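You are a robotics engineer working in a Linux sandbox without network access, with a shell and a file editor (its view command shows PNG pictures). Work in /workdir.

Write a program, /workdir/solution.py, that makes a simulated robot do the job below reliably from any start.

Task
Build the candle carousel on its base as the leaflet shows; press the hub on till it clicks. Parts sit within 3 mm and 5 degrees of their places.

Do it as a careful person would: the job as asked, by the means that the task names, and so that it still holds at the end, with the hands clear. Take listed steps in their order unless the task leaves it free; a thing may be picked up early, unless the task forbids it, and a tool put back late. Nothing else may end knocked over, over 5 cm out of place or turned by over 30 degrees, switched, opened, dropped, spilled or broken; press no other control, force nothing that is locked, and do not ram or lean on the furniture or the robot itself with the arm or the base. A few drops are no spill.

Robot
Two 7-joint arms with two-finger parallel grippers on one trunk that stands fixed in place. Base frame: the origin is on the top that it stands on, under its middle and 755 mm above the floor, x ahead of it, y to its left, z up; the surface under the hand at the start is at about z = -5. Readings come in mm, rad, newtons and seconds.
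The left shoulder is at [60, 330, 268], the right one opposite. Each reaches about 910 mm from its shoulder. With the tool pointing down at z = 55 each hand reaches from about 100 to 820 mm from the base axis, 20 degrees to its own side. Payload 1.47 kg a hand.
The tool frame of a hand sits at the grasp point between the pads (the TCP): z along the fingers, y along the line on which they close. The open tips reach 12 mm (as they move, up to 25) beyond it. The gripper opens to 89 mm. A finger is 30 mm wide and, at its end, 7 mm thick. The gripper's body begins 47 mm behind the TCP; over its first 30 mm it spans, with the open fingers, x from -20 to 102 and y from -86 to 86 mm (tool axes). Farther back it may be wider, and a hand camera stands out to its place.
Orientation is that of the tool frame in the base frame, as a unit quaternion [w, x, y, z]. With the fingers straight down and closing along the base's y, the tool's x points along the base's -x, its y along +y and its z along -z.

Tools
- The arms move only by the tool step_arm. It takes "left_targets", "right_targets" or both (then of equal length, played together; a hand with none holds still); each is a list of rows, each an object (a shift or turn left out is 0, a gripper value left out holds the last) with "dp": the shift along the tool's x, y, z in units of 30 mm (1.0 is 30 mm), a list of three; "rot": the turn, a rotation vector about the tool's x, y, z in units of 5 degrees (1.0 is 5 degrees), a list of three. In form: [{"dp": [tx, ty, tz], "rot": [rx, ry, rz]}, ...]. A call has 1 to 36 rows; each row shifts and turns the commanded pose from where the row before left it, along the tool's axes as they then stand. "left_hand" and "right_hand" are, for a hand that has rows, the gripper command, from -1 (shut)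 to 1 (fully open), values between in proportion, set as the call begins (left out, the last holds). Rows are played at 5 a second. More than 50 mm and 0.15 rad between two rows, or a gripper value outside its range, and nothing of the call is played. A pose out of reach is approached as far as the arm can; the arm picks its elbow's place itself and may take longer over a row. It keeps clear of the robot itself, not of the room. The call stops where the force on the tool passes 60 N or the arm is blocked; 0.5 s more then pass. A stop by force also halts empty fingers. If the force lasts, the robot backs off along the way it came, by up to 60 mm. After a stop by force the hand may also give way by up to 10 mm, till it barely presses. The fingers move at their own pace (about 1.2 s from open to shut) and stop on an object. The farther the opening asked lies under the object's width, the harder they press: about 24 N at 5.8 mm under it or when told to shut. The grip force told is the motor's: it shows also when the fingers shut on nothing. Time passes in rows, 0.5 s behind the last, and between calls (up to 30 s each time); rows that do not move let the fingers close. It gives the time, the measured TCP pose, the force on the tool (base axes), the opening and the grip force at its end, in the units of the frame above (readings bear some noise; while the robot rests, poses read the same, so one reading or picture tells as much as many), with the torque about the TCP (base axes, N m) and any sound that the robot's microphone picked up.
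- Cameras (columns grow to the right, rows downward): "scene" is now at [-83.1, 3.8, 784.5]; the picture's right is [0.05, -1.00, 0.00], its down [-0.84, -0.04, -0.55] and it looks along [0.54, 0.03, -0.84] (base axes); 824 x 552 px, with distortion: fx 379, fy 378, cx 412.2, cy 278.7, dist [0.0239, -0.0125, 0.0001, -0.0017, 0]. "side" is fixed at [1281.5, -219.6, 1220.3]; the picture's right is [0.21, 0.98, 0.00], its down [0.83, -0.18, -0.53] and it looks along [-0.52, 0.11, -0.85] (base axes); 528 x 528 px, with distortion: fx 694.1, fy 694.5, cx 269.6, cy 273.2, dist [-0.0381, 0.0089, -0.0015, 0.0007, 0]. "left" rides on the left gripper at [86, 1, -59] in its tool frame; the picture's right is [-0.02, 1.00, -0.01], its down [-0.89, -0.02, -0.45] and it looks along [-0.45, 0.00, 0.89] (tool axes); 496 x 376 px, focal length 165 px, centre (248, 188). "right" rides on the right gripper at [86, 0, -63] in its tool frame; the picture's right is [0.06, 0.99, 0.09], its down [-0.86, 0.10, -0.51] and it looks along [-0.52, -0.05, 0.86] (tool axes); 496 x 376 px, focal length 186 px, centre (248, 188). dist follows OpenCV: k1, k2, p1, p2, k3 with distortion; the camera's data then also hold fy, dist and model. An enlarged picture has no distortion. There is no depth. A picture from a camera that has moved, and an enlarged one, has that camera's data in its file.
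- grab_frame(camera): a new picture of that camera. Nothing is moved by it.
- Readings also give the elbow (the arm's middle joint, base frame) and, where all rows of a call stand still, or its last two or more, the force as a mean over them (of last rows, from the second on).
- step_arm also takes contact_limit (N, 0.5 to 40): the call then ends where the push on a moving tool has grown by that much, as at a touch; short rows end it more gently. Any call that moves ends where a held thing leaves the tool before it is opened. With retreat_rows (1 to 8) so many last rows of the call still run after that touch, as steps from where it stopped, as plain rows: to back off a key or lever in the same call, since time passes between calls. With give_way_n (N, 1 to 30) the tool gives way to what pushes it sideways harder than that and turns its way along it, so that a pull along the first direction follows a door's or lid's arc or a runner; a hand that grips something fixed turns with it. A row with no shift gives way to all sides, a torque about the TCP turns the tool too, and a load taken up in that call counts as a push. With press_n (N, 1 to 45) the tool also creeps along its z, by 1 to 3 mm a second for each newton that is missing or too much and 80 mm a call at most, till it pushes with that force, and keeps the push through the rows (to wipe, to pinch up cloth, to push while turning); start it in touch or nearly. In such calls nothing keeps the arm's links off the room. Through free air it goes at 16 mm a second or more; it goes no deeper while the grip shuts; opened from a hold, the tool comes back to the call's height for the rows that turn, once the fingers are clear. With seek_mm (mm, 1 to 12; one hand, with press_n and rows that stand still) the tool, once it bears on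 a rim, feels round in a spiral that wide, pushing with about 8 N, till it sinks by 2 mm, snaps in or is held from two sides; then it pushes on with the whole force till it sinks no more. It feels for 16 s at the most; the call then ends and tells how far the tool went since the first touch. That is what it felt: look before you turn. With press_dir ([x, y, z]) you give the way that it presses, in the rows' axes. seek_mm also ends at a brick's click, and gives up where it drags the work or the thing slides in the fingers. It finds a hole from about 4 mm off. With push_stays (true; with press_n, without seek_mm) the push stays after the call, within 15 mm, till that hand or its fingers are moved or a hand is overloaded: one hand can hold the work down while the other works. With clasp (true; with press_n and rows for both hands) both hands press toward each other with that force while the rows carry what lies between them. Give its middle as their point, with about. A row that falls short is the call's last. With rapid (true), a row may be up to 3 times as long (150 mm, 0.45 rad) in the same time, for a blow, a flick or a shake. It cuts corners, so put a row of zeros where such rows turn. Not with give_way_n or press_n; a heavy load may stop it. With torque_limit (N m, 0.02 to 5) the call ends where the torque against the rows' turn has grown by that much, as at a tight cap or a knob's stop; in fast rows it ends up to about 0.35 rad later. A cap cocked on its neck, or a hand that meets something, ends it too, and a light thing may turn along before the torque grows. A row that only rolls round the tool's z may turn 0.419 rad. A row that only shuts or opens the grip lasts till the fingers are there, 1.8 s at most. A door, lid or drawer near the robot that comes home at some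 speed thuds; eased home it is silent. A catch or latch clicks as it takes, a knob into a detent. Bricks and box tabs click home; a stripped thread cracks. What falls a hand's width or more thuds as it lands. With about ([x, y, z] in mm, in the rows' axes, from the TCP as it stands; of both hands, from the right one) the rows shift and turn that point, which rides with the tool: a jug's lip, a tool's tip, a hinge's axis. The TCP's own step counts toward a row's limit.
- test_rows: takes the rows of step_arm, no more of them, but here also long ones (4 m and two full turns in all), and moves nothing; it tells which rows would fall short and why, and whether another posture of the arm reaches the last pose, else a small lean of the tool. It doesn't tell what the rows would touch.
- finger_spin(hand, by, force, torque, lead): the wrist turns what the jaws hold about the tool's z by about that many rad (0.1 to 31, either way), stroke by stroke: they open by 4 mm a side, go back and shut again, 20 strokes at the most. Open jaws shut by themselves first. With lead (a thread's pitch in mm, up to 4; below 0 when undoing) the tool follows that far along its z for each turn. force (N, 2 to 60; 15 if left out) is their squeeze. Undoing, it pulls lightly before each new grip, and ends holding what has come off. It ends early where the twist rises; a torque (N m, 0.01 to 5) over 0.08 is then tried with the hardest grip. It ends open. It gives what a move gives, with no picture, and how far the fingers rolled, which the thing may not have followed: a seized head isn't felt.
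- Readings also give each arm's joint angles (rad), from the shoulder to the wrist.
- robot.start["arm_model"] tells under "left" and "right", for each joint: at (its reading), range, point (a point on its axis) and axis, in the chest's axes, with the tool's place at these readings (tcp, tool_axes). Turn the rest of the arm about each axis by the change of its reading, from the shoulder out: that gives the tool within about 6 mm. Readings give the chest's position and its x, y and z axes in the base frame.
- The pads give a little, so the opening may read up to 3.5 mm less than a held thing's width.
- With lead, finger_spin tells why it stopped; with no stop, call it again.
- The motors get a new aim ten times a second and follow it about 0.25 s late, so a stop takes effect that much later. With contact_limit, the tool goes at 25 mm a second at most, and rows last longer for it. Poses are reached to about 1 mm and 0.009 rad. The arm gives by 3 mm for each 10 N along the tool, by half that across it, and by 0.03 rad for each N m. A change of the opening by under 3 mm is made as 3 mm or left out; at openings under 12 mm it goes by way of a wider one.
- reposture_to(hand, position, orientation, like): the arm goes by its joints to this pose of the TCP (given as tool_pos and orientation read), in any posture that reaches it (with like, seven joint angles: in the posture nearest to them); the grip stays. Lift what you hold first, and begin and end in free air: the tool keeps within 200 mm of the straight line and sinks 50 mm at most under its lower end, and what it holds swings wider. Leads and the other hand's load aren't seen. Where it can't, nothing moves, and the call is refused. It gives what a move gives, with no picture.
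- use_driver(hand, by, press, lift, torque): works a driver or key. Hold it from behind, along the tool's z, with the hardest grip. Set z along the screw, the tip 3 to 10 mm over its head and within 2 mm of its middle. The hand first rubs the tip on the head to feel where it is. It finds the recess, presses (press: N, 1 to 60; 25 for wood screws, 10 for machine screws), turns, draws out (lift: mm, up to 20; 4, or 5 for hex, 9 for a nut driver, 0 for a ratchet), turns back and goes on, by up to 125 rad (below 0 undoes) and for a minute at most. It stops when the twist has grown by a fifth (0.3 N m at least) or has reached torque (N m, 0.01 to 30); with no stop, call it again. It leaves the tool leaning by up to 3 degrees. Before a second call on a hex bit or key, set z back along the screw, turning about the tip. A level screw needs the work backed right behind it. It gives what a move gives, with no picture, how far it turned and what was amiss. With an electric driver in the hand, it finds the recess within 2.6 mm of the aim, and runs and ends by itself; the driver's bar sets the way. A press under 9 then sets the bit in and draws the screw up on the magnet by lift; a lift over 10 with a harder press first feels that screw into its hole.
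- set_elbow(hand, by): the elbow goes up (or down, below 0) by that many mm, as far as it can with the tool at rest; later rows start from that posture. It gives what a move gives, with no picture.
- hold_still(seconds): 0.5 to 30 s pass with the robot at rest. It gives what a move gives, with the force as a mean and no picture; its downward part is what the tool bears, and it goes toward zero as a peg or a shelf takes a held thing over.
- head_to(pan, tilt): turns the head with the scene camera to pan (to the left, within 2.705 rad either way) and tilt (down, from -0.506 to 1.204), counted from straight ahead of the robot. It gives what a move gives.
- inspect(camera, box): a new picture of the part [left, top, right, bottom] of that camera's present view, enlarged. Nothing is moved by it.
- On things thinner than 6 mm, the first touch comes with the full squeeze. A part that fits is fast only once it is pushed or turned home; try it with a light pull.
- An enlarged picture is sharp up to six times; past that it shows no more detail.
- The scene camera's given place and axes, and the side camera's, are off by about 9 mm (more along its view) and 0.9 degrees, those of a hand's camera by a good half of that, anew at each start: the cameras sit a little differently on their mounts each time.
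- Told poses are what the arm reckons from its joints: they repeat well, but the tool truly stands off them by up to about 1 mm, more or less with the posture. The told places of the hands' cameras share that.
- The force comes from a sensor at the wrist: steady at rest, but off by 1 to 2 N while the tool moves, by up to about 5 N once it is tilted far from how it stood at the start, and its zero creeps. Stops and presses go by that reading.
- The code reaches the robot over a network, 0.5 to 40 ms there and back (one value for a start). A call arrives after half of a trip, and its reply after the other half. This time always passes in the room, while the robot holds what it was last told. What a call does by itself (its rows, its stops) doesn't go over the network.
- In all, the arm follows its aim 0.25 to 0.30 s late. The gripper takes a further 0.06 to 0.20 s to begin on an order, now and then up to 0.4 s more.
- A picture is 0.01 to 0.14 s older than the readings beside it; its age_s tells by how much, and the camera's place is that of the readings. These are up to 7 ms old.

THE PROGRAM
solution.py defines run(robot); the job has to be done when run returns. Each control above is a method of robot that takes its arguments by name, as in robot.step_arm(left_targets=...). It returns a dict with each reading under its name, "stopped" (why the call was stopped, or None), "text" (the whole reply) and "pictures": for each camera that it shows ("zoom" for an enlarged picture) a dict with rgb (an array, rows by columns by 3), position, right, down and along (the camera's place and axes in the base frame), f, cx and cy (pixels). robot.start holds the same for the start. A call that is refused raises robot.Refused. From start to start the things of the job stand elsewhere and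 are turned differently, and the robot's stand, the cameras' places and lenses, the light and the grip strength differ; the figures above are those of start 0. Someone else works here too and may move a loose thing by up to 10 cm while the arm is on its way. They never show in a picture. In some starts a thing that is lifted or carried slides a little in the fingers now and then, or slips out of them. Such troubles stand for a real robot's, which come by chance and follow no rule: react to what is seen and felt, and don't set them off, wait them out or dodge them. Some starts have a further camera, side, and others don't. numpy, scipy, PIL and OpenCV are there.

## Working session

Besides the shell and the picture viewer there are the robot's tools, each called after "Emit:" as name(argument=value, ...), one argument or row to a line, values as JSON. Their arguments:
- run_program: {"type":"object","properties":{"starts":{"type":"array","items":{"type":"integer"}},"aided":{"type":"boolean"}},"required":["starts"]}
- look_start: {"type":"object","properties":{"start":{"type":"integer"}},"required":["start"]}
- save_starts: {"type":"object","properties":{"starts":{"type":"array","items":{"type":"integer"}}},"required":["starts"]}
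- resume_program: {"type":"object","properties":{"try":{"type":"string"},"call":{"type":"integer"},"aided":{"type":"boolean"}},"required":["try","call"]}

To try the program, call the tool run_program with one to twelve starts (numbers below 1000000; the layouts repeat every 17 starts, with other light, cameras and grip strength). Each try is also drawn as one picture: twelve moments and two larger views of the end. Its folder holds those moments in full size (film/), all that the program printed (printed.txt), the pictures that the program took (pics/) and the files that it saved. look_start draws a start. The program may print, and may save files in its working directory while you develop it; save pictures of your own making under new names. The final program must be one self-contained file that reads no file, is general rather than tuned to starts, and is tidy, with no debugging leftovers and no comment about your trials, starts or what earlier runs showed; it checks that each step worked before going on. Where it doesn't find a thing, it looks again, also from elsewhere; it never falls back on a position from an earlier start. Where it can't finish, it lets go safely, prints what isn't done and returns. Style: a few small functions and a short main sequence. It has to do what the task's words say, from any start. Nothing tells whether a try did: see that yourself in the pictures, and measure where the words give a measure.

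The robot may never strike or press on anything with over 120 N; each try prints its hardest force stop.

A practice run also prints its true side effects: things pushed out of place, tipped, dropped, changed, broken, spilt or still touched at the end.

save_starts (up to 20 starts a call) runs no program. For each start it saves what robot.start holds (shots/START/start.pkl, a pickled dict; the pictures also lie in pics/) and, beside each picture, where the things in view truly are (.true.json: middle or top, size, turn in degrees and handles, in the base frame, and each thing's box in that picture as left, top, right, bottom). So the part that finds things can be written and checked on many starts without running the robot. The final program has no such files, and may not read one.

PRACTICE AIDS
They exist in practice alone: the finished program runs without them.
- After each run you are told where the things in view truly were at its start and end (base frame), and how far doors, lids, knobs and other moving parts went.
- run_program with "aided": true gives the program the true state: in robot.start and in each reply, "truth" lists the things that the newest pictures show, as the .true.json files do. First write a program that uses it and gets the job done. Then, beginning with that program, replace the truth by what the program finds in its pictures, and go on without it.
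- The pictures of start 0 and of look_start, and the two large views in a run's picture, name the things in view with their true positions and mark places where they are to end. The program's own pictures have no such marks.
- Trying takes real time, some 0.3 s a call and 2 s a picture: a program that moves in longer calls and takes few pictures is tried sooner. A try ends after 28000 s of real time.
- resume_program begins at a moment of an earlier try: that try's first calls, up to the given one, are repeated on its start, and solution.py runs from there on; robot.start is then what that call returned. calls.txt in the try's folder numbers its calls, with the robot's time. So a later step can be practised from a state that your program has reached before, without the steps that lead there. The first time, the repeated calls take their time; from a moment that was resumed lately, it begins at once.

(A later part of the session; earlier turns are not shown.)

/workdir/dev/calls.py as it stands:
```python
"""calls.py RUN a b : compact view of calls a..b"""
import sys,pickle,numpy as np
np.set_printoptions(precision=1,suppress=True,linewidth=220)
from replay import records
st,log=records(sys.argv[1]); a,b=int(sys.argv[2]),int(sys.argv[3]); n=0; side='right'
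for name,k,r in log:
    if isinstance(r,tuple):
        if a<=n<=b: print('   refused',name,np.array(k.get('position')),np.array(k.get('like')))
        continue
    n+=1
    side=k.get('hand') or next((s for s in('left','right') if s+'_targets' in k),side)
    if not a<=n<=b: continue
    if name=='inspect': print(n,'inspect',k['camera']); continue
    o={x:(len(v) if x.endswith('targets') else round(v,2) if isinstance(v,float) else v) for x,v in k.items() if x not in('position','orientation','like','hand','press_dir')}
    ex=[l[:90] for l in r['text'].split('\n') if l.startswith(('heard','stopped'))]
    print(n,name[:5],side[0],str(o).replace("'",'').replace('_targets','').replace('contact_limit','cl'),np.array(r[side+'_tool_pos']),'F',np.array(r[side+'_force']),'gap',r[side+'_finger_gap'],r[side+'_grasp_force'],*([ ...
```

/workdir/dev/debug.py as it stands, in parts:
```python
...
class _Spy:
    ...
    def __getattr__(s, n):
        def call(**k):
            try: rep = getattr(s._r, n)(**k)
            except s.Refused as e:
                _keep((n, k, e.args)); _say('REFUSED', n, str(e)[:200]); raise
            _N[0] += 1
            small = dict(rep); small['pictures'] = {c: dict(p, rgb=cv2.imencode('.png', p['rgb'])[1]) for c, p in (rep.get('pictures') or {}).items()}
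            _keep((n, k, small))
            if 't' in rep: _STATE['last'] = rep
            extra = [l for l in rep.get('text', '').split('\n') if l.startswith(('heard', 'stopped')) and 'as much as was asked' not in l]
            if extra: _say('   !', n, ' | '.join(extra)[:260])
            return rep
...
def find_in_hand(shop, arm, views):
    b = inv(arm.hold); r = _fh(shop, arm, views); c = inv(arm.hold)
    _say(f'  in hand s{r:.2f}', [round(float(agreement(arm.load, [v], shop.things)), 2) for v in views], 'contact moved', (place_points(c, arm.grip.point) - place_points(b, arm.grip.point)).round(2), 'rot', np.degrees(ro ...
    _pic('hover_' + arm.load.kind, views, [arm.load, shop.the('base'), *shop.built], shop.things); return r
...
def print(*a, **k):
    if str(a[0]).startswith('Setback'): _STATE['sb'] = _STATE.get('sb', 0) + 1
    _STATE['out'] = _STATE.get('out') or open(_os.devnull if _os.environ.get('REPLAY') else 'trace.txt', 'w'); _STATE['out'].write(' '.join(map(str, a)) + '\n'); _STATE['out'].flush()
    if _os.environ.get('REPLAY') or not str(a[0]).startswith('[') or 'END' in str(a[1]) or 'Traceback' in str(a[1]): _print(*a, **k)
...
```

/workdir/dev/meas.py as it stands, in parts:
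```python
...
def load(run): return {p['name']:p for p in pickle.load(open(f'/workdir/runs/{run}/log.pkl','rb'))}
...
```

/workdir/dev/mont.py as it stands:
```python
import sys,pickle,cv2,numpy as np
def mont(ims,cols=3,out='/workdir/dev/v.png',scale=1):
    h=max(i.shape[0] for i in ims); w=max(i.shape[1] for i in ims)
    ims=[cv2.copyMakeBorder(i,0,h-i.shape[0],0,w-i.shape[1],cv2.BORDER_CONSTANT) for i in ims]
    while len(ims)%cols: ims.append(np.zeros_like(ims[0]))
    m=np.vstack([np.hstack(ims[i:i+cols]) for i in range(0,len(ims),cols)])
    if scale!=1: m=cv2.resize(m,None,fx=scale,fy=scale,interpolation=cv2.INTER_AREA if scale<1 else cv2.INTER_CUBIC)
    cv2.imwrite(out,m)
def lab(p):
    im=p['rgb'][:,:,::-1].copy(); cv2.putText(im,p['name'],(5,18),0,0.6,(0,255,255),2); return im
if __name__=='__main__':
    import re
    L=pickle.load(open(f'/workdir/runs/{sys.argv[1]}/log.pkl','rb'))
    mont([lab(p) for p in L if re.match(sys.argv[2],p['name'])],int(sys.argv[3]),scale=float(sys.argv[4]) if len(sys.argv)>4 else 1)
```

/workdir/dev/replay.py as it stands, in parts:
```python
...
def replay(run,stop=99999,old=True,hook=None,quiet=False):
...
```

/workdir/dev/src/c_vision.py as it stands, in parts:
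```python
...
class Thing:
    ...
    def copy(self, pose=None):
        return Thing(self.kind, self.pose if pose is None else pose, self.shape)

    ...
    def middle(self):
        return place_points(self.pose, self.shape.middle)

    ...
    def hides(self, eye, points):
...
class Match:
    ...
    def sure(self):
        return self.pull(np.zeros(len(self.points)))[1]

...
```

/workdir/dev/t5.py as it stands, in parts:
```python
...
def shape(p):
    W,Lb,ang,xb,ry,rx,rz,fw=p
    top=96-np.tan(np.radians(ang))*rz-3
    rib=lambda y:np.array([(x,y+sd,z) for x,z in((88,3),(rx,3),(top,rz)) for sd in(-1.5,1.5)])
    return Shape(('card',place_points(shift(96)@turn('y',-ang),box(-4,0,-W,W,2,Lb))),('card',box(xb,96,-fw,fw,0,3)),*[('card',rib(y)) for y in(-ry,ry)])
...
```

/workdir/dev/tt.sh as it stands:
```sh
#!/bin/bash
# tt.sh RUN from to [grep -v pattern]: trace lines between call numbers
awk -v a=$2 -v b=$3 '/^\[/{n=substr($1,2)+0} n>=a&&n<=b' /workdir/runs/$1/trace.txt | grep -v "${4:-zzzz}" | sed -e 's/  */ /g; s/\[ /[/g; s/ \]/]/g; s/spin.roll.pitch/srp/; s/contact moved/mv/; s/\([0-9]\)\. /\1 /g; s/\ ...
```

Emit:
run_program(
  starts=[23,25,12,13,14,16,19,20],
)

```text
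start 23: the program ran to its end; ended at 1270 s after 813 calls; force stops 0; side effects: none; picture: runs/023_start23/film.png
truly, at the start (base frame, mm): carousel base middle [531.0, -133.0, 32.0], turned -106.0 degrees; carousel turntable middle [524.0, 272.0, 76.0], turned 127.0 degrees; carousel fir middle [490.0, 49.0, 44.0], turned -62.0 degrees; carousel snowman middle [583.0, 113.0, 39.0], turned -175.0 degrees; tealight middle [586.0, 59.0, 18.0], turned -167.0 degrees; carousel post middle [449.0, 61.0, 73.0], turned 86.0 degrees; tealight middle [607.0, 154.0, 18.0], turned -140.0 degrees; carousel post middle [454.0, 131.0, 73.0], turned -36.0 degrees; carousel beam middle [662.0, 94.0, 21.0], turned -102.0 degrees; carousel vane middle [704.0, -166.0, 7.0], turned -117.0 degrees; carousel vane middle [530.0, -313.0, 25.0], turned -94.0 degrees; carousel vane middle [236.0, -315.0, 4.0], turned -35.0 degrees; carousel vane middle [631.0, -374.0, 13.0], turned -178.0 degrees; carousel vane middle [519.0, -457.0, 25.0], turned -94.0 degrees; carousel vane middle [430.0, -451.0, 25.0], turned -94.0 degrees; vane hub middle [670.0, 258.0, 33.0], turned 52.0 degrees
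truly, at the end (base frame, mm): carousel base middle [523.0, -125.0, 32.0], turned -108.0 degrees; carousel turntable middle [524.0, -125.0, 108.0], turned 74.0 degrees; carousel fir middle [514.0, -158.0, 77.0], turned -151.0 degrees; carousel snowman middle [533.0, -93.0, 72.0], turned 6.0 degrees; tealight middle [453.0, -102.0, 36.0], turned 4.0 degrees; carousel post middle [545.0, -59.0, 88.0], turned -147.0 degrees; tealight middle [594.0, -148.0, 36.0], turned -52.0 degrees; carousel post middle [502.0, -192.0, 88.0], turned 75.0 degrees; carousel beam middle [523.0, -125.0, 144.0], turned -108.0 degrees; carousel vane middle [454.0, -145.0, 178.0], turned -164.0 degrees; carousel vane middle [472.0, -75.0, 178.0], turned 136.0 degrees; carousel vane middle [236.0, -315.0, 4.0], turned -35.0 degrees; carousel vane middle [541.0, -55.0, 178.0], turned 76.0 degrees; carousel vane middle [576.0, -175.0, 178.0], turned -44.0 degrees; carousel vane middle [507.0, -195.0, 177.0], turned -104.0 degrees; vane hub middle [524.0, -125.0, 185.0], turned 16.0 degrees
Setback: the fingers met something on the way to the vane.
Stopped: no loose vane is to be seen. Not built in: vane.
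[811] END setbacks 1 real 1625s cpu 334s sim 1270.2

start 25: the program ran to its end; ended at 1119 s after 722 calls; force stops 0; side effects: none; picture: runs/023_start25/film.png
truly, at the start (base frame, mm): carousel base middle [463.0, -225.0, 27.0], turned 64.0 degrees; carousel turntable middle [479.0, 188.0, 71.0], turned -44.0 degrees; carousel fir middle [475.0, -86.0, 39.0], turned -25.0 degrees; carousel snowman middle [471.0, 2.0, 39.0], turned -178.0 degrees; tealight middle [535.0, -96.0, 14.0], turned -50.0 degrees; carousel post middle [385.0, -48.0, 68.0], turned -45.0 degrees; tealight middle [568.0, 20.0, 14.0], turned 135.0 degrees; carousel post middle [403.0, 20.0, 68.0], turned 75.0 degrees; carousel beam middle [610.0, -51.0, 16.0], turned 75.0 degrees; carousel vane middle [551.0, -421.0, 5.0], turned 80.0 degrees; carousel vane middle [397.0, -431.0, 20.0], turned -105.0 degrees; carousel vane middle [310.0, -408.0, 20.0], turned -105.0 degrees; carousel vane middle [446.0, -594.0, 20.0], turned -105.0 degrees; carousel vane middle [359.0, -571.0, 20.0], turned -105.0 degrees; carousel vane middle [272.0, -548.0, 20.0], turned -105.0 degrees; vane hub middle [591.0, 115.0, 28.0], turned -153.0 degrees
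truly, at the end (base frame, mm): carousel base middle [464.0, -226.0, 27.0], turned 64.0 degrees; carousel turntable middle [464.0, -226.0, 103.0], turned 65.0 degrees; carousel fir middle [450.0, -256.0, 72.0], turned -141.0 degrees; carousel snowman middle [479.0, -195.0, 67.0], turned -118.0 degrees; tealight middle [530.0, -259.0, 31.0], turned -108.0 degrees; carousel post middle [495.0, -163.0, 83.0], turned 74.0 degrees; tealight middle [398.0, -193.0, 31.0], turned -54.0 degrees; carousel post middle [433.0, -288.0, 83.0], turned 156.0 degrees; carousel beam middle [464.0, -225.0, 139.0], turned 64.0 degrees; carousel vane middle [536.0, -219.0, 173.0], turned 5.0 degrees; carousel vane middle [423.0, -167.0, 173.0], turned 125.0 degrees; carousel vane middle [495.0, -160.0, 173.0], turned 65.0 degrees; carousel vane middle [434.0, -291.0, 173.0], turned -115.0 degrees; carousel vane middle [506.0, -284.0, 173.0], turned -55.0 degrees; carousel vane middle [393.0, -232.0, 173.0], turned -175.0 degrees; vane hub middle [464.0, -226.0, 180.0], turned 65.0 degrees
Setback: the vane is no longer where it was.
Setback: the vane is no longer where it was.
Setback: the vane is no longer where it was.
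Setback: the vane is no longer where it was.
The carousel is built.
[722] END setbacks 4 real 1430s cpu 206s sim 1118.9

start 12: the program ran to its end; ended at 972 s after 656 calls; force stops 0; side effects: none; picture: runs/023_start12/film.png
truly, at the start (base frame, mm): carousel base middle [441.0, -67.0, 30.0], turned 137.0 degrees; carousel turntable middle [189.0, 139.0, 74.0], turned 177.0 degrees; carousel fir middle [309.0, 108.0, 43.0], turned -133.0 degrees; carousel snowman middle [549.0, 68.0, 38.0], turned -35.0 degrees; tealight middle [380.0, 164.0, 17.0], turned 111.0 degrees; carousel post middle [270.0, 24.0, 72.0], turned 129.0 degrees; tealight middle [313.0, 203.0, 17.0], turned 137.0 degrees; carousel post middle [226.0, 79.0, 72.0], turned -26.0 degrees; carousel beam middle [415.0, 215.0, 19.0], turned -48.0 degrees; carousel vane middle [655.0, -138.0, 24.0], turned -51.0 degrees; carousel vane middle [585.0, -194.0, 24.0], turned -51.0 degrees; carousel vane middle [485.0, -239.0, 16.0], turned 21.0 degrees; carousel vane middle [779.0, -243.0, 12.0], turned -114.0 degrees; carousel vane middle [675.0, -308.0, 24.0], turned -51.0 degrees; carousel vane middle [605.0, -364.0, 24.0], turned -51.0 degrees; vane hub middle [249.0, 238.0, 31.0], turned -158.0 degrees
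truly, at the end (base frame, mm): carousel base middle [441.0, -67.0, 30.0], turned 137.0 degrees; carousel turntable middle [441.0, -67.0, 106.0], turned -42.0 degrees; carousel fir middle [416.0, -45.0, 76.0], turned -9.0 degrees; carousel snowman middle [466.0, -90.0, 71.0], turned -130.0 degrees; tealight middle [391.0, -122.0, 35.0], turned -74.0 degrees; carousel post middle [389.0, -20.0, 86.0], turned 73.0 degrees; tealight middle [491.0, -13.0, 35.0], turned -140.0 degrees; carousel post middle [493.0, -114.0, 86.0], turned 59.0 degrees; carousel beam middle [442.0, -67.0, 142.0], turned -42.0 degrees; carousel vane middle [426.0, -138.0, 176.0], turned -103.0 degrees; carousel vane middle [494.0, -116.0, 176.0], turned -43.0 degrees; carousel vane middle [388.0, -19.0, 176.0], turned 137.0 degrees; carousel vane middle [510.0, -46.0, 176.0], turned 17.0 degrees; carousel vane middle [457.0, 3.0, 176.0], turned 77.0 degrees; carousel vane middle [372.0, -89.0, 176.0], turned -163.0 degrees; vane hub middle [441.0, -67.0, 184.0], turned 137.0 degrees
The carousel is built.
[655] END setbacks 0 real 1277s cpu 173s sim 971.8

start 13: the program ran to its end; ended at 567 s after 345 calls; force stops 0; side effects: none; picture: runs/023_start13/film.png
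truly, at the start (base frame, mm): carousel base middle [545.0, -363.0, 32.0], turned 85.0 degrees; carousel turntable middle [495.0, 41.0, 76.0], turned -141.0 degrees; carousel fir middle [482.0, -93.0, 20.0], turned -172.0 degrees; carousel snowman middle [604.0, -198.0, 40.0], turned 149.0 degrees; tealight middle [598.0, -130.0, 19.0], turned -36.0 degrees; carousel post middle [443.0, -146.0, 74.0], turned 81.0 degrees; tealight middle [625.0, -26.0, 19.0], turned -50.0 degrees; carousel post middle [454.0, -77.0, 74.0], turned -134.0 degrees; carousel beam middle [671.0, -131.0, 21.0], turned -110.0 degrees; carousel vane middle [582.0, -540.0, 25.0], turned -99.0 degrees; carousel vane middle [493.0, -526.0, 25.0], turned -99.0 degrees; carousel vane middle [404.0, -511.0, 25.0], turned -99.0 degrees; carousel vane middle [559.0, -683.0, 25.0], turned -99.0 degrees; carousel vane middle [470.0, -669.0, 25.0], turned -99.0 degrees; carousel vane middle [381.0, -654.0, 25.0], turned -99.0 degrees; vane hub middle [703.0, 37.0, 33.0], turned -162.0 degrees
truly, at the end (base frame, mm): carousel base middle [545.0, -363.0, 32.0], turned 85.0 degrees; carousel turntable middle [545.0, -363.0, 108.0], turned -93.0 degrees; carousel fir middle [440.0, -229.0, 20.0], turned -68.0 degrees; carousel snowman middle [543.0, -397.0, 73.0], turned 66.0 degrees; tealight middle [598.0, -130.0, 19.0], turned -36.0 degrees; carousel post middle [443.0, -146.0, 74.0], turned 81.0 degrees; tealight middle [625.0, -26.0, 19.0], turned -50.0 degrees; carousel post middle [517.0, 50.0, 70.0], turned -105.0 degrees; carousel beam middle [671.0, -131.0, 21.0], turned -110.0 degrees; carousel vane middle [582.0, -540.0, 25.0], turned -99.0 degrees; carousel vane middle [493.0, -526.0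, 25.0], turned -99.0 degrees; carousel vane middle [404.0, -511.0, 25.0], turned -99.0 degrees; carousel vane middle [559.0, -683.0, 25.0], turned -99.0 degrees; carousel vane middle [470.0, -669.0, 25.0], turned -99.0 degrees; carousel vane middle [381.0, -654.0, 25.0], turned -99.0 degrees; vane hub middle [703.0, 37.0, 33.0], turned -162.0 degrees
Setback: the fir is no longer where it was.
Setback: the fir is no longer where it was.
Setback: the fir is no longer where it was.
Setback: the fir is no longer where it was.
Setback: the fir is no longer where it was.
Setback: the fir is no longer where it was.
Setback: the fir is no longer where it was.
Setback: the fir is no longer where it was.
Setback: the fir is no longer where it was.
Setback: the fir is no longer where it was.
Stopped: too many setbacks. Not built in: fir, tealight, tealight, post, post, beam, hub, vane, vane, vane, vane, vane, vane.
[345] END setbacks 10 real 688s cpu 113s sim 567.1

start 14: the program ran to its end; ended at 1284 s after 844 calls; force stops 0; side effects: none; picture: runs/023_start14/film.png
truly, at the start (base frame, mm): carousel base middle [520.0, -91.0, 33.0], turned 109.0 degrees; carousel turntable middle [350.0, 239.0, 77.0], turned -130.0 degrees; carousel fir middle [434.0, 59.0, 45.0], turned 164.0 degrees; carousel snowman middle [528.0, 60.0, 40.0], turned -180.0 degrees; tealight middle [510.0, 149.0, 20.0], turned 29.0 degrees; carousel post middle [394.0, 52.0, 74.0], turned -32.0 degrees; tealight middle [479.0, 211.0, 20.0], turned 9.0 degrees; carousel post middle [378.0, 120.0, 74.0], turned 15.0 degrees; carousel beam middle [594.0, 155.0, 22.0], turned 103.0 degrees; carousel vane middle [678.0, -52.0, 12.0], turned 108.0 degrees; carousel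 vane middle [584.0, -281.0, 26.0], turned -77.0 degrees; carousel vane middle [496.0, -301.0, 26.0], turned -77.0 degrees; carousel vane middle [757.0, -375.0, 11.0], turned -105.0 degrees; carousel vane middle [617.0, -422.0, 26.0], turned -77.0 degrees; carousel vane middle [531.0, -415.0, 24.0], turned 60.0 degrees; vane hub middle [532.0, 336.0, 34.0], turned 124.0 degrees
truly, at the end (base frame, mm): carousel base middle [520.0, -91.0, 33.0], turned 109.0 degrees; carousel turntable middle [520.0, -91.0, 109.0], turned -70.0 degrees; carousel fir middle [509.0, -59.0, 78.0], turned -89.0 degrees; carousel snowman middle [531.0, -124.0, 73.0], turned -132.0 degrees; tealight middle [449.0, -114.0, 37.0], turned -100.0 degrees; carousel post middle [498.0, -25.0, 89.0], turned 31.0 degrees; tealight middle [589.0, -67.0, 37.0], turned 93.0 degrees; carousel post middle [542.0, -158.0, 89.0], turned 147.0 degrees; carousel beam middle [520.0, -91.0, 145.0], turned 108.0 degrees; carousel vane middle [568.0, -37.0, 179.0], turned 48.0 degrees; carousel vane middle [450.0, -77.0, 179.0], turned 168.0 degrees; carousel vane middle [591.0, -105.0, 179.0], turned -12.0 degrees; carousel vane middle [473.0, -145.0, 179.0], turned -132.0 degrees; carousel vane middle [497.0, -23.0, 179.0], turned 108.0 degrees; carousel vane middle [543.0, -159.0, 179.0], turned -72.0 degrees; vane hub middle [520.0, -91.0, 186.0], turned 48.0 degrees
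The carousel is built.
[843] END setbacks 0 real 1737s cpu 311s sim 1283.7

start 16: the program ran to its end; ended at 1248 s after 850 calls; force stops 0; side effects: none; picture: runs/023_start16/film.png
truly, at the start (base frame, mm): carousel base middle [569.0, -32.0, 32.0], turned 93.0 degrees; carousel turntable middle [442.0, 321.0, 76.0], turned 40.0 degrees; carousel fir middle [512.0, 133.0, 49.0], turned 100.0 degrees; carousel snowman middle [454.0, 229.0, 20.0], turned 34.0 degrees; tealight middle [575.0, 173.0, 18.0], turned -65.0 degrees; carousel post middle [443.0, 121.0, 73.0], turned 100.0 degrees; tealight middle [558.0, 267.0, 18.0], turned -63.0 degrees; carousel post middle [430.0, 189.0, 73.0], turned 101.0 degrees; carousel beam middle [644.0, 200.0, 21.0], turned -77.0 degrees; carousel vane middle [755.0, -185.0, 10.0], turned -124.0 degrees; carousel vane middle [616.0, -221.0, 25.0], turned -80.0 degrees; carousel vane middle [527.0, -237.0, 25.0], turned -80.0 degrees; carousel vane middle [749.0, -337.0, 13.0], turned -147.0 degrees; carousel vane middle [641.0, -364.0, 25.0], turned -80.0 degrees; carousel vane middle [506.0, -425.0, 9.0], turned -68.0 degrees; vane hub middle [607.0, 338.0, 33.0], turned 62.0 degrees
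truly, at the end (base frame, mm): carousel base middle [569.0, -31.0, 32.0], turned 93.0 degrees; carousel turntable middle [569.0, -31.0, 108.0], turned -87.0 degrees; carousel fir middle [567.0, 3.0, 77.0], turned 144.0 degrees; carousel snowman middle [571.0, -65.0, 72.0], turned 80.0 degrees; tealight middle [643.0, -27.0, 36.0], turned 49.0 degrees; carousel post middle [565.0, 39.0, 88.0], turned 127.0 degrees; tealight middle [495.0, -35.0, 36.0], turned 94.0 degrees; carousel post middle [573.0, -101.0, 88.0], turned 107.0 degrees; carousel beam middle [569.0, -31.0, 144.0], turned -87.0 degrees; carousel vane middle [509.0, -71.0, 178.0], turned -147.0 degrees; carousel vane middle [573.0, -103.0, 178.0], turned -87.0 degrees; carousel vane middle [634.0, -63.0, 178.0], turned -27.0 degrees; carousel vane middle [566.0, 41.0, 178.0], turned 93.0 degrees; carousel vane middle [505.0, 1.0, 178.0], turned 153.0 degrees; carousel vane middle [629.0, 9.0, 178.0], turned 33.0 degrees; vane hub middle [569.0, -31.0, 185.0], turned 33.0 degrees
Setback: the snowman is no longer where it was.
Setback: the snowman is no longer where it was.
Setback: the snowman is no longer where it was.
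Setback: the snowman cannot be put there as it is held.
Setback: the tealight cannot be put there as it is held.
The carousel is built.
[850] END setbacks 5 real 1670s cpu 231s sim 1247.5

start 19: the program ran to its end; ended at 964 s after 657 calls; force stops 0; side effects: none; picture: runs/023_start19/film.png
truly, at the start (base frame, mm): carousel base middle [502.0, -71.0, 33.0], turned -168.0 degrees; carousel turntable middle [435.0, 337.0, 77.0], turned -69.0 degrees; carousel fir middle [704.0, -76.0, 45.0], turned -145.0 degrees; carousel snowman middle [671.0, 32.0, 40.0], turned 131.0 degrees; tealight middle [569.0, 168.0, 19.0], turned 177.0 degrees; carousel post middle [422.0, 71.0, 74.0], turned 82.0 degrees; tealight middle [396.0, 182.0, 19.0], turned -98.0 degrees; carousel post middle [407.0, 140.0, 74.0], turned 28.0 degrees; carousel beam middle [611.0, 187.0, 22.0], turned 116.0 degrees; carousel vane middle [723.0, -215.0, 19.0], turned 128.0 degrees; carousel vane middle [606.0, -265.0, 26.0], turned -78.0 degrees; carousel vane middle [466.0, -315.0, 10.0], turned -79.0 degrees; carousel vane middle [725.0, -388.0, 26.0], turned -78.0 degrees; carousel vane middle [637.0, -407.0, 26.0], turned -78.0 degrees; carousel vane middle [549.0, -425.0, 26.0], turned -78.0 degrees; vane hub middle [584.0, 354.0, 34.0], turned -178.0 degrees
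truly, at the end (base frame, mm): carousel base middle [503.0, -71.0, 33.0], turned -169.0 degrees; carousel turntable middle [503.0, -71.0, 109.0], turned 13.0 degrees; carousel fir middle [471.0, -78.0, 78.0], turned -126.0 degrees; carousel snowman middle [537.0, -64.0, 73.0], turned 35.0 degrees; tealight middle [518.0, -144.0, 37.0], turned 84.0 degrees; carousel post middle [435.0, -85.0, 89.0], turned 31.0 degrees; tealight middle [489.0, 1.0, 37.0], turned 51.0 degrees; carousel post middle [572.0, -57.0, 89.0], turned -21.0 degrees; carousel beam middle [504.0, -71.0, 145.0], turned -168.0 degrees; carousel vane middle [433.0, -86.0, 179.0], turned -168.0 degrees; carousel vane middle [552.0, -124.0, 179.0], turned -48.0 degrees; carousel vane middle [574.0, -56.0, 179.0], turned 12.0 degrees; carousel vane middle [482.0, -140.0, 179.0], turned -108.0 degrees; carousel vane middle [455.0, -18.0, 179.0], turned 132.0 degrees; carousel vane middle [525.0, -2.0, 179.0], turned 72.0 degrees; vane hub middle [503.0, -71.0, 186.0], turned -48.0 degrees
The carousel is built.
[657] END setbacks 0 real 1303s cpu 186s sim 964.4

start 20: the program ran to its end; ended at 542 s after 299 calls; force stops 0; side effects: none; picture: runs/023_start20/film.png
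truly, at the start (base frame, mm): carousel base middle [463.0, -73.0, 27.0], turned 131.0 degrees; carousel turntable middle [205.0, 141.0, 71.0], turned -133.0 degrees; carousel fir middle [338.0, 44.0, 44.0], turned -160.0 degrees; carousel snowman middle [366.0, 95.0, 15.0], turned 83.0 degrees; tealight middle [367.0, 127.0, 14.0], turned 177.0 degrees; carousel post middle [276.0, -28.0, 65.0], turned 109.0 degrees; tealight middle [331.0, 169.0, 14.0], turned -50.0 degrees; carousel post middle [231.0, 77.0, 65.0], turned 32.0 degrees; carousel beam middle [431.0, 184.0, 16.0], turned -59.0 degrees; carousel vane middle [673.0, -154.0, 20.0], turned -50.0 degrees; carousel vane middle [604.0, -212.0, 20.0], turned -50.0 degrees; carousel vane middle [535.0, -269.0, 20.0], turned -50.0 degrees; carousel vane middle [766.0, -265.0, 20.0], turned -50.0 degrees; carousel vane middle [697.0, -323.0, 20.0], turned -50.0 degrees; carousel vane middle [628.0, -381.0, 20.0], turned -50.0 degrees; vane hub middle [309.0, 338.0, 28.0], turned 119.0 degrees
truly, at the end (base frame, mm): carousel base middle [463.0, -73.0, 27.0], turned 131.0 degrees; carousel turntable middle [463.0, -73.0, 103.0], turned -50.0 degrees; carousel fir middle [338.0, 44.0, 44.0], turned -160.0 degrees; carousel snowman middle [403.0, 66.0, 15.0], turned 89.0 degrees; tealight middle [367.0, 127.0, 14.0], turned 177.0 degrees; carousel post middle [276.0, -28.0, 65.0], turned 109.0 degrees; tealight middle [331.0, 169.0, 14.0], turned -50.0 degrees; carousel post middle [231.0, 77.0, 65.0], turned 32.0 degrees; carousel beam middle [431.0, 184.0, 16.0], turned -59.0 degrees; carousel vane middle [673.0, -154.0, 20.0], turned -50.0 degrees; carousel vane middle [604.0, -212.0, 20.0], turned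 -50.0 degrees; carousel vane middle [535.0, -269.0, 20.0], turned -50.0 degrees; carousel vane middle [766.0, -265.0, 20.0], turned -50.0 degrees; carousel vane middle [697.0, -323.0, 20.0], turned -50.0 degrees; carousel vane middle [628.0, -381.0, 20.0], turned -50.0 degrees; vane hub middle [309.0, 338.0, 28.0], turned 119.0 degrees
Setback: the snowman is no longer where it was.
Setback: the snowman is no longer where it was.
Setback: the snowman is no longer where it was.
Setback: the snowman is no longer where it was.
Setback: the snowman is no longer where it was.
Setback: the snowman is no longer where it was.
Setback: the snowman is no longer where it was.
Setback: the snowman is no longer where it was.
Setback: the snowman is no longer where it was.
Setback: the snowman is no longer where it was.
Setback: the snowman is no longer where it was.
Stopped: too many setbacks. Not built in: snowman, fir, tealight, tealight, post, post, beam, hub, vane, vane, vane, vane, vane, vane.
[299] END setbacks 11 real 691s cpu 156s sim 541.8
```

```bash
cd /workdir/dev; ./tt.sh 023_start13 125 230 'down|confirm' | cut -c1-160 | head -22; echo; ./tt.sh 023_start20 92 150 | cut -c1-160 | head -14; echo; grep -h -B2 "no longer" ../runs/023_start25/trace.txt ../runs/023_start16/trace.txt | grep plan | sed -e 's/  */ /g'; ls ../runs/023_start20 | tr '\n' ' ' | cut -c1-600
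```

```text
[130] carousel moved [0.13 -0.09 -0.25] -0.04 rotor 172.4->-178.6
[130] confirm snowman True [0.56, 0.54]
[149] study fir [480.3 -91.7 20.7] ypr[-83.8 83.9 -180] s0.53 -> fir [481.4 -92 20.5] ypr[-84.7 84.2 180] s0.63 2.0s
[149] blocker post [453.8 -75.6 73.5] ypr[-39.2 0.2 0] s0.76
[155] study post [453.8 -75.6 73.5] ypr[-39.2 0.2 0] s0.76 -> post [454 -75.5 73.9] ypr[-89.3 0.1 0] s0.82 1.7s
[162] held post [453.9 -75.6 73.9] ypr[-89.2 0.1 0] s0.82 gap 16.1 off [-0.8 -0.4 -0.2] q [0.47 0.12 0.11 2.2 -0.02 0.81 -1.25]
[166] in hand s0.63 [0.61] mv [-0.52 0.3 0.05] rot [-0.2 0.2 -0.4] lean 0 q [0.46 0.04 0.11 2.12 -0.01 0.98 -1.26]
[169] in hand s0.71 [0.67] mv [-0.24 0.07 0.48] rot [-0.1 -0 0.4] lean 0 q [0.67 0.45 0.04 1.56 -0.02 1.13 -1.63]
[181] anyhow fir [481.2 -92.2 20.1] ypr[-84.3 84 -180] s0.54
[181] study fir [481.7 -92.1 20.3] ypr[-84.7 84.4 -180] s0.63 -> fir [481.2 -92.2 20.1] ypr[-84.3 84.1 180] s0.54 6.4s
[181] plan none {'right': 1, 'left': 1}
[181] detour 24.2 right [0 0 23.5] lean15 0.4s
[189] held fir [481.1 -92.2 20.1] ypr[-82.6 83.9 -178.5] s0.54 gap 27.5 off [-1.2 -0.5 -0.4] q [0.56 0.26 -0.06 2.4 -0.53 0.31 2.45]
[193] in hand s0.60 [0.62] mv [-0.07 -0.13 -0.9] rot [0.1 0.4 0.6] lean 15 q [0.53 0.1 0 2.39 -0.38 0.47 2.31]
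[198] in hand s0.65 [0.69] mv [0.12 0.44 -0.26] rot [0.1 -0.2 0.2] lean 15 q [0.19 -0.02 -0.05 2.47 0.42 0.7 -0.56]
[210] study fir [439.9 -230 21] ypr[19 83 179.1] s0.54 -> fir [440.4 -228.1 20.5] ypr[19.6 83.9 180] s0.69 1.8s
[210] plan 13.7 left at[0 0 23.5] srp[-0 0 72] early0.6 lean24 0.1s
Setback: the fir is no longer where it was.
[225] study fir [440.4 -228.1 20.5] ypr[18.7 84 179.1] s0.69 -> fir [440.3 -228.2 20.1] ypr[20 83.6 180] s0.63 1.9s
[225] plan 15.9 left at[0 0 23.5] srp[-0 0 72] early0.6 lean24 0.1s
Setback: the fir is no longer where it was.

[94] confirm turntable True [0.79, 0.66]
[103] anyhow snowman [365.5 95.6 15.6] ypr[174.9 83.7 180] s0.59
[103] study snowman [366 95.4 16] ypr[174.7 83.5 -180] s0.67 -> snowman [365.5 95.6 15.6] ypr[174.9 83.7 180] s0.59 7.2s
[103] plan none {'right': 2, 'left': 2}
[103] detour 21.2 left [0 0 58] lean4 0.8s
[110] held snowman [365.6 95.4 15.7] ypr[174.1 84.2 179.4] s0.59 gap 13.7 off [-0.4 -0.3 -0.2] q [0.58 0.23 0.01 2.39 0.05 0.58 0.46]
[114] in hand s0.48 [0.48] mv [-0.15 -0.04 -0.32] rot [0 0.6 -0.5] lean 4 q [0.58 0.08 0.02 2.36 0.04 0.76 0.47]
[117] in hand s0.47 [0.46] mv [-0.08 -0.07 -0.03] rot [-0 -0.2 0.3] lean 4 q [0.58 0.21 0.01 2.18 0.06 0.82 0.54]
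[130] anyhow snowman [402.8 67 15.5] ypr[-179.4 84 -180] s0.55
[130] study snowman [403 67.2 16] ypr[-176.5 84.1 -176.6] s0.59 -> snowman [402.8 67 15.5] ypr[-179.4 84 -180] s0.55 7.4s
[130] plan 10.8 right at[0 0 47] srp[-0 0 70] early0.0 lean26 0.4s
Setback: the snowman is no longer where it was.
[146] anyhow snowman [403.1 67.2 15.6] ypr[-179.5 84 -180] s0.52
[146] study snowman [402.8 67 15.5] ypr[-179.6 84.1 179.8] s0.55 -> snowman [403.1 67.2 15.6] ypr[-179.4 83.9 -180] s0.52 7.4s

[618] plan 11.2 right at[19. 0. 6.] spin/roll/pitch[180. 9. -15.] early0.0 lean31 0.1s
[633] plan 11.7 right at[19. 0. 6.] spin/roll/pitch[180. 9. -15.] early0.0 lean31 0.1s
[648] plan 11.1 right at[19. 0. 6.] spin/roll/pitch[180. 9. -15.] early0.0 lean31 0.1s
[663] plan 12.4 right at[19. 0. 6.] spin/roll/pitch[180. 9. -15.] early0.0 lean31 0.1s
[100] plan 11.1 right at[ 0. 0. 47.] spin/roll/pitch[-0. 0. 70.] early0.0 lean26 0.1s
[117] plan 12.3 right at[ 0. 0. 47.] spin/roll/pitch[ -0. 0. -70.] early0.0 lean27 0.1s
[135] plan 11.8 right at[ 0. 0. 47.] spin/roll/pitch[-0. 0. 70.] early0.0 lean27 0.1s
calls.txt case0063.pk case0103.pk case0130.pk case0146.pk case0162.pk case0178.pk case0194.pk case0210.pk case0226.pk case0242.pk case0258.pk case0274.pk case0290.pk d0012_stock.jpg d0056_stock.jpg d0063_study_turntable.jpg d0077_hover_turntable.jpg d0082_hover_turntable.jpg d0088_hover_turntable.jpg d0094_confirm_turntable.jpg d0103_study_snowman.jpg d0114_hover_snowman.jpg d0117_hover_snowman.jpg d0130_study_snowman.jpg d0146_study_snowman.jpg d0162_study_snowman.jpg d0178_study_snowman.jpg d0194_study_snowman.jpg d0210_study_snowman.jpg d0226_study_snowman.jpg d0242_study_snowman.jpg d0258_
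```

```bash
cd /workdir/dev && cat > pic.py <<'E'
"""pic.py cols scale RUN:call ... : the last enlarged picture at or before that call"""
import sys,pickle,cv2
from mont import mont
def pic(run,n):
    k=n//100*100-1 if n>=100 else 0; last=None
    with open(f'/workdir/runs/{run}/log{n//100:02d}.pk','rb') as f:
        while f.peek(1):
            r=pickle.load(f)
            if isinstance(r,dict) or isinstance(r[2],tuple): continue
            k+=1
            if k>n: break
            if r[0]=='inspect': last=k,r
    im=cv2.imdecode(last[1][2]['pictures']['zoom']['rgb'],1)[:,:,::-1].copy()
    im=cv2.resize(im,(int(im.shape[1]*376/im.shape[0]),376)); cv2.putText(im,f'{run}:{last[0]} {last[1][1]["box"]}',(4,14),0,.45,(0,255,255),1); return im
mont([pic(a.split(':')[0],int(a.split(':')[1])) for a in sys.argv[3:]],int(sys.argv[1]),scale=float(sys.argv[2]))
E
python pic.py 3 1 023_start13:218 023_start20:139 023_start25:626
```

```text
(no output)
```

View /workdir/dev/v.png

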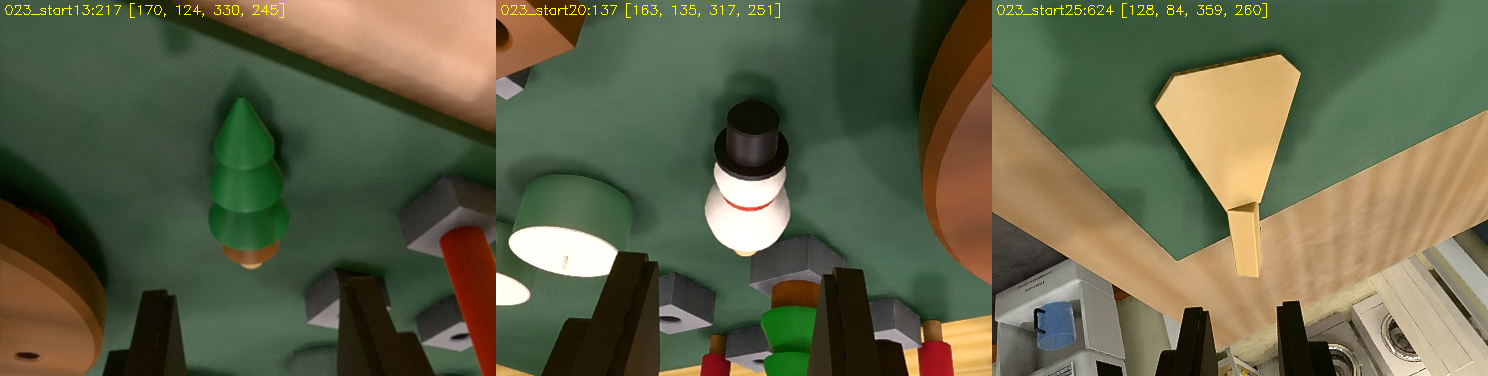

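```bash
cd /workdir/dev && cat > r5.py <<'E'
from replay import *
def hook(G):
    f=G['agreement']
    def ag(thing,views,others=(),reach=.8):
        r=f(thing,views,others,reach)
        if G['_N'][0]==137:
            v=views[0]; m=G['Match'](thing,v,reach,others); print(r,m.share,m.sure().mean())
            p=G['place_points'](thing.pose,thing.shape.skin)
            print([(o.kind,o.middle.round(),o.hides(v.eye,p).mean()) for o in others if o.hides(v.eye,p).any()],[b.hides(v.eye,p).mean() for b in v.blockers])
            cv2.imwrite('/workdir/dev/v.png',G['_draw'](v,[thing],[]))
        return r
    G['agreement']=ag
G=replay('023_start20',137,True,hook,True)
E
python r5.py
```

```text
0.1828890857977504 1.0 0.1828890857977504
[('snowman', array([403.,  67.,  15.]), np.float64(0.5396039603960396))] [np.float64(0.0), np.float64(0.0)]
STOP end
```

View /workdir/dev/v.png

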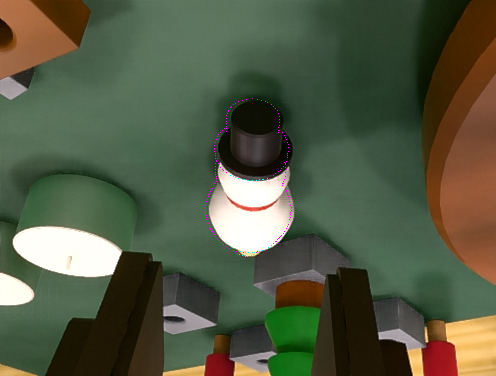

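```bash
cd /workdir/dev && grep calibrated ../runs/023_start{13,20,25,16}/trace.txt | sed -e 's/  */ /g' | cut -c13-110; python calls.py 023_start20 131 138 q | cut -c1-220
```

```text
start13/trace.txt:[33] calibrated right [-0.09 3.5 -5.39] [ 0.24 -0.59 -0.09] base [ 545. -362.8 3
start13/trace.txt:[57] calibrated left [-1.43 3.51 -9.42] [-0.11 0.33 0.06] base [ 544.4 -363.4 36
start20/trace.txt:[31] calibrated right [1.31 5.58 0.9 ] [ 0.38 -0.29 0.25] base [462.6 -73.2 30.8
start20/trace.txt:[53] calibrated left [-1.96 3.45 -1.94] [-0.01 -0.13 0.18] base [463.2 -72. 31.1
start25/trace.txt:[33] calibrated right [-1.62 2.85 1.4 ] [-0.34 -0.24 0.27] base [ 463.8 -225.5 3
start25/trace.txt:[54] calibrated left [5.69 2.45 6.43] [ 0.02 -0.19 0.01] base [ 464.6 -226.1 31.
start16/trace.txt:[31] calibrated right [ 0.66 -1.84 2.98] [-0.24 -0.45 0.47] base [569. -31.7 35.
start16/trace.txt:[53] calibrated left [ 1.28 -0.59 -16.32] [-0.3 -0.65 -0.12] base [568.8 -32.6 3
131 step_ r {right: 1, right_hand: -0.33} [ 443.  -335.8  889. ] F [-0.7 -0.5  0.4] gap 30.0 0.0 q [0.71, -0.31, -0.5, 0.91, -0.01, 1.19, 0.01]
132 repos l {} [548.2  34.1 514.2] F [ 0.  -0.1  0.5] gap 88.5 0.1 q [0.76, 0.01, -0.11, 1.42, -0.31, 1.21, 0.24]
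133 repos l {} [444.6 334.  888.2] F [-0.1  0.6  0.7] gap 88.5 0.2 q [0.74, -0.31, -0.51, 0.91, -0.03, 1.19, 0.01]
134 repos r {} [593.9 -27.5 515.6] F [-0.2 -0.5  0.2] gap 30.0 0.1 q [0.73, 0.22, -0.3, 1.13, 0.14, 1.31, 0.28]
135 repos r {} [455.5  65.9  92.7] F [-0.2 -0.3 -0.8] gap 30.0 0.0 q [0.66, 0.74, 0.01, 1.36, 0.27, 1.41, 0.57]
136 hold_ r {seconds: 0.5} [455.2  65.8  92.6] F [ 0.1 -0.3 -0.5] gap 30.0 0.1 q [0.66, 0.74, 0.01, 1.37, 0.27, 1.41, 0.57]
137 inspect right
138 repos r {} [595.1 -27.7 512.6] F [-0.3 -0.5  0. ] gap 30.0 0.1 q [0.7, 0.22, -0.26, 1.14, 0.14, 1.3, 0.28]
```

```bash
cd /workdir/dev && grep -n "carousel moved" ../runs/023_start23/trace.txt | sed -e 's/  */ /g' | awk -F'[][]' '{split($4,a," "); if (a[1]^2+a[2]^2>4) print}'; ./tt.sh 023_start23 470 830 'down|confirm|misfit|in hand' | cut -c1-150 | tail -34
```

```text
[561] detour 11.3 right [21 0 6] lean5 1.4s
[570] held vane [704.5 -166.6 7.1] ypr[-117.6 0.9 -54.5] s0.63 gap 12.5 off [-0.1 0.1 1.3] q [0.27 0.9 0.02 1.29 -0.1 0.87 -0.74]
[574] in hand s0.64 [0.68] mv [-0.54 0.08 3.48] rot [23.4 -9.2 2.4] lean 6 q [0.27 0.81 0.03 1.27 -0.09 0.98 -0.75]
[578] in hand s0.50 [0.52] mv [-0.39 0.58 0.24] rot [0.1 -0.3 -0.2] lean 57 q [0.09 0.74 -0.03 1.48 -0.07 1.91 1.82]
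[589] study vane [433.2 -302.6 30.9] ypr[80.1 10.5 -30.2] s0.63 -> vane [424.8 -301 20.8] ypr[79.9 -4.7 -67.8] s0.85 2.5s
[589] plan none {'right': 26, 'left': 9}
[589] detour 10.3 right [21 0 6] lean9 4.7s
[596] held vane [424.9 -301.1 20.8] ypr[79.8 -4.8 -67.9] s0.85 gap 12.5 off [0.4 0.3 0.7] q [-0.13 0.07 0.1 2.55 0.15 0.63 1.59]
[600] in hand s0.61 [0.68] mv [0.27 0.17 -0.22] rot [10.2 -4.3 2.5] lean 8 q [-0.13 -0.08 0.09 2.51 0.14 0.83 1.61]
[606] in hand s0.78 [0.81] mv [-0.06 0.28 1.06] rot [-2.8 1.9 -1.4] lean 36 q [0.89 0.84 0.01 1.36 -0.68 0.47 -0.35]
[620] study vane [573 228.3 19.1] ypr[-79.7 2.6 -49.9] s0.85 -> vane [568.6 225.7 15.9] ypr[-77.3 9.8 -30.5] s0.80 2.1s
[620] plan 8.1 left at[20 0 6] srp[-180 0 0] early0.0 lean32 0.2s
[627] held vane [568.5 225.7 16] ypr[-77.5 9.9 -30.4] s0.80 gap 12.0 off [0.3 -0.4 -0.2] q [0.11 0.88 0.04 1.27 0.01 1.54 -1.16]
[631] in hand s0.79 [0.79] mv [0.11 0.48 0.05] rot [-0.5 -0.9 -0.1] lean 32 q [0.1 0.81 0.05 1.23 0.01 1.67 -1.16]
[638] REFUSED reposture_to it found no way there; nothing moved
[649] REFUSED reposture_to it found no way there; nothing moved
[658] in hand s0.75 [0.71, 0.8] mv [1.18 -0.3 -1.8] rot [1.6 1.4 0.1] lean 1 q [0.81 0.57 0.04 1.25 -0.01 1.32 -2.01]
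[661] down 4 stop [-0.91 -0.54 0.72] F [-0.9 -1.2 0.3]
[664] in hand s0.68 [0.56, 0.83] mv [0.36 0.01 -0] rot [-0.4 -0.2 -0.1] lean 2 q [0.82 0.59 0.04 1.28 -0.04 1.28 -1.99]
[670] confirm vane True [0.49, 0.67]
[692] anyhow vane [235.5 -315 4.2] ypr[-34.3 10.1 -32.6] s0.42
[692] study vane [231.1 -311.9 15] ypr[-34.5 12 -28.6] s0.46 -> None 10.5s
[702] anyhow vane [361.7 166.6 47.9] ypr[-177.1 36.1 84.1] s0.25
[702] study vane [341.7 248.3 21] ypr[-106.1 -19.9 -84.5] s0.32 -> None 10.7s
[711] anyhow vane [235.5 -315 4.5] ypr[-34.4 9.9 -32.5] s0.44
[711] study vane [229.8 -310.4 21.9] ypr[-34.9 15.1 -28.1] s0.43 -> None 12.7s
[717] anyhow vane [387 -188.4 44.2] ypr[-108.6 -61.8 56.9] s0.26
[717] study vane [349.8 -207.2 58.8] ypr[-151.8 -57.3 -56.8] s0.36 -> None 11.4s
[726] anyhow vane [341 -70.3 59.4] ypr[114.6 39.7 49.1] s0.27
[726] study vane [364.4 -120.2 53.5] ypr[-13.4 57.3 -37.3] s0.36 -> None 12.8s
[796] anyhow vane [235.8 -315.5 4] ypr[-34.9 9.9 -30.5] s0.45
[796] study vane [240.8 -321.1 12.7] ypr[-34.9 6.9 -36.7] s0.42 -> None 10.9s
Stopped: no loose vane is to be seen. Not built in: vane.
[811] END setbacks 1 real 1625s cpu 334s sim 1270.2
```

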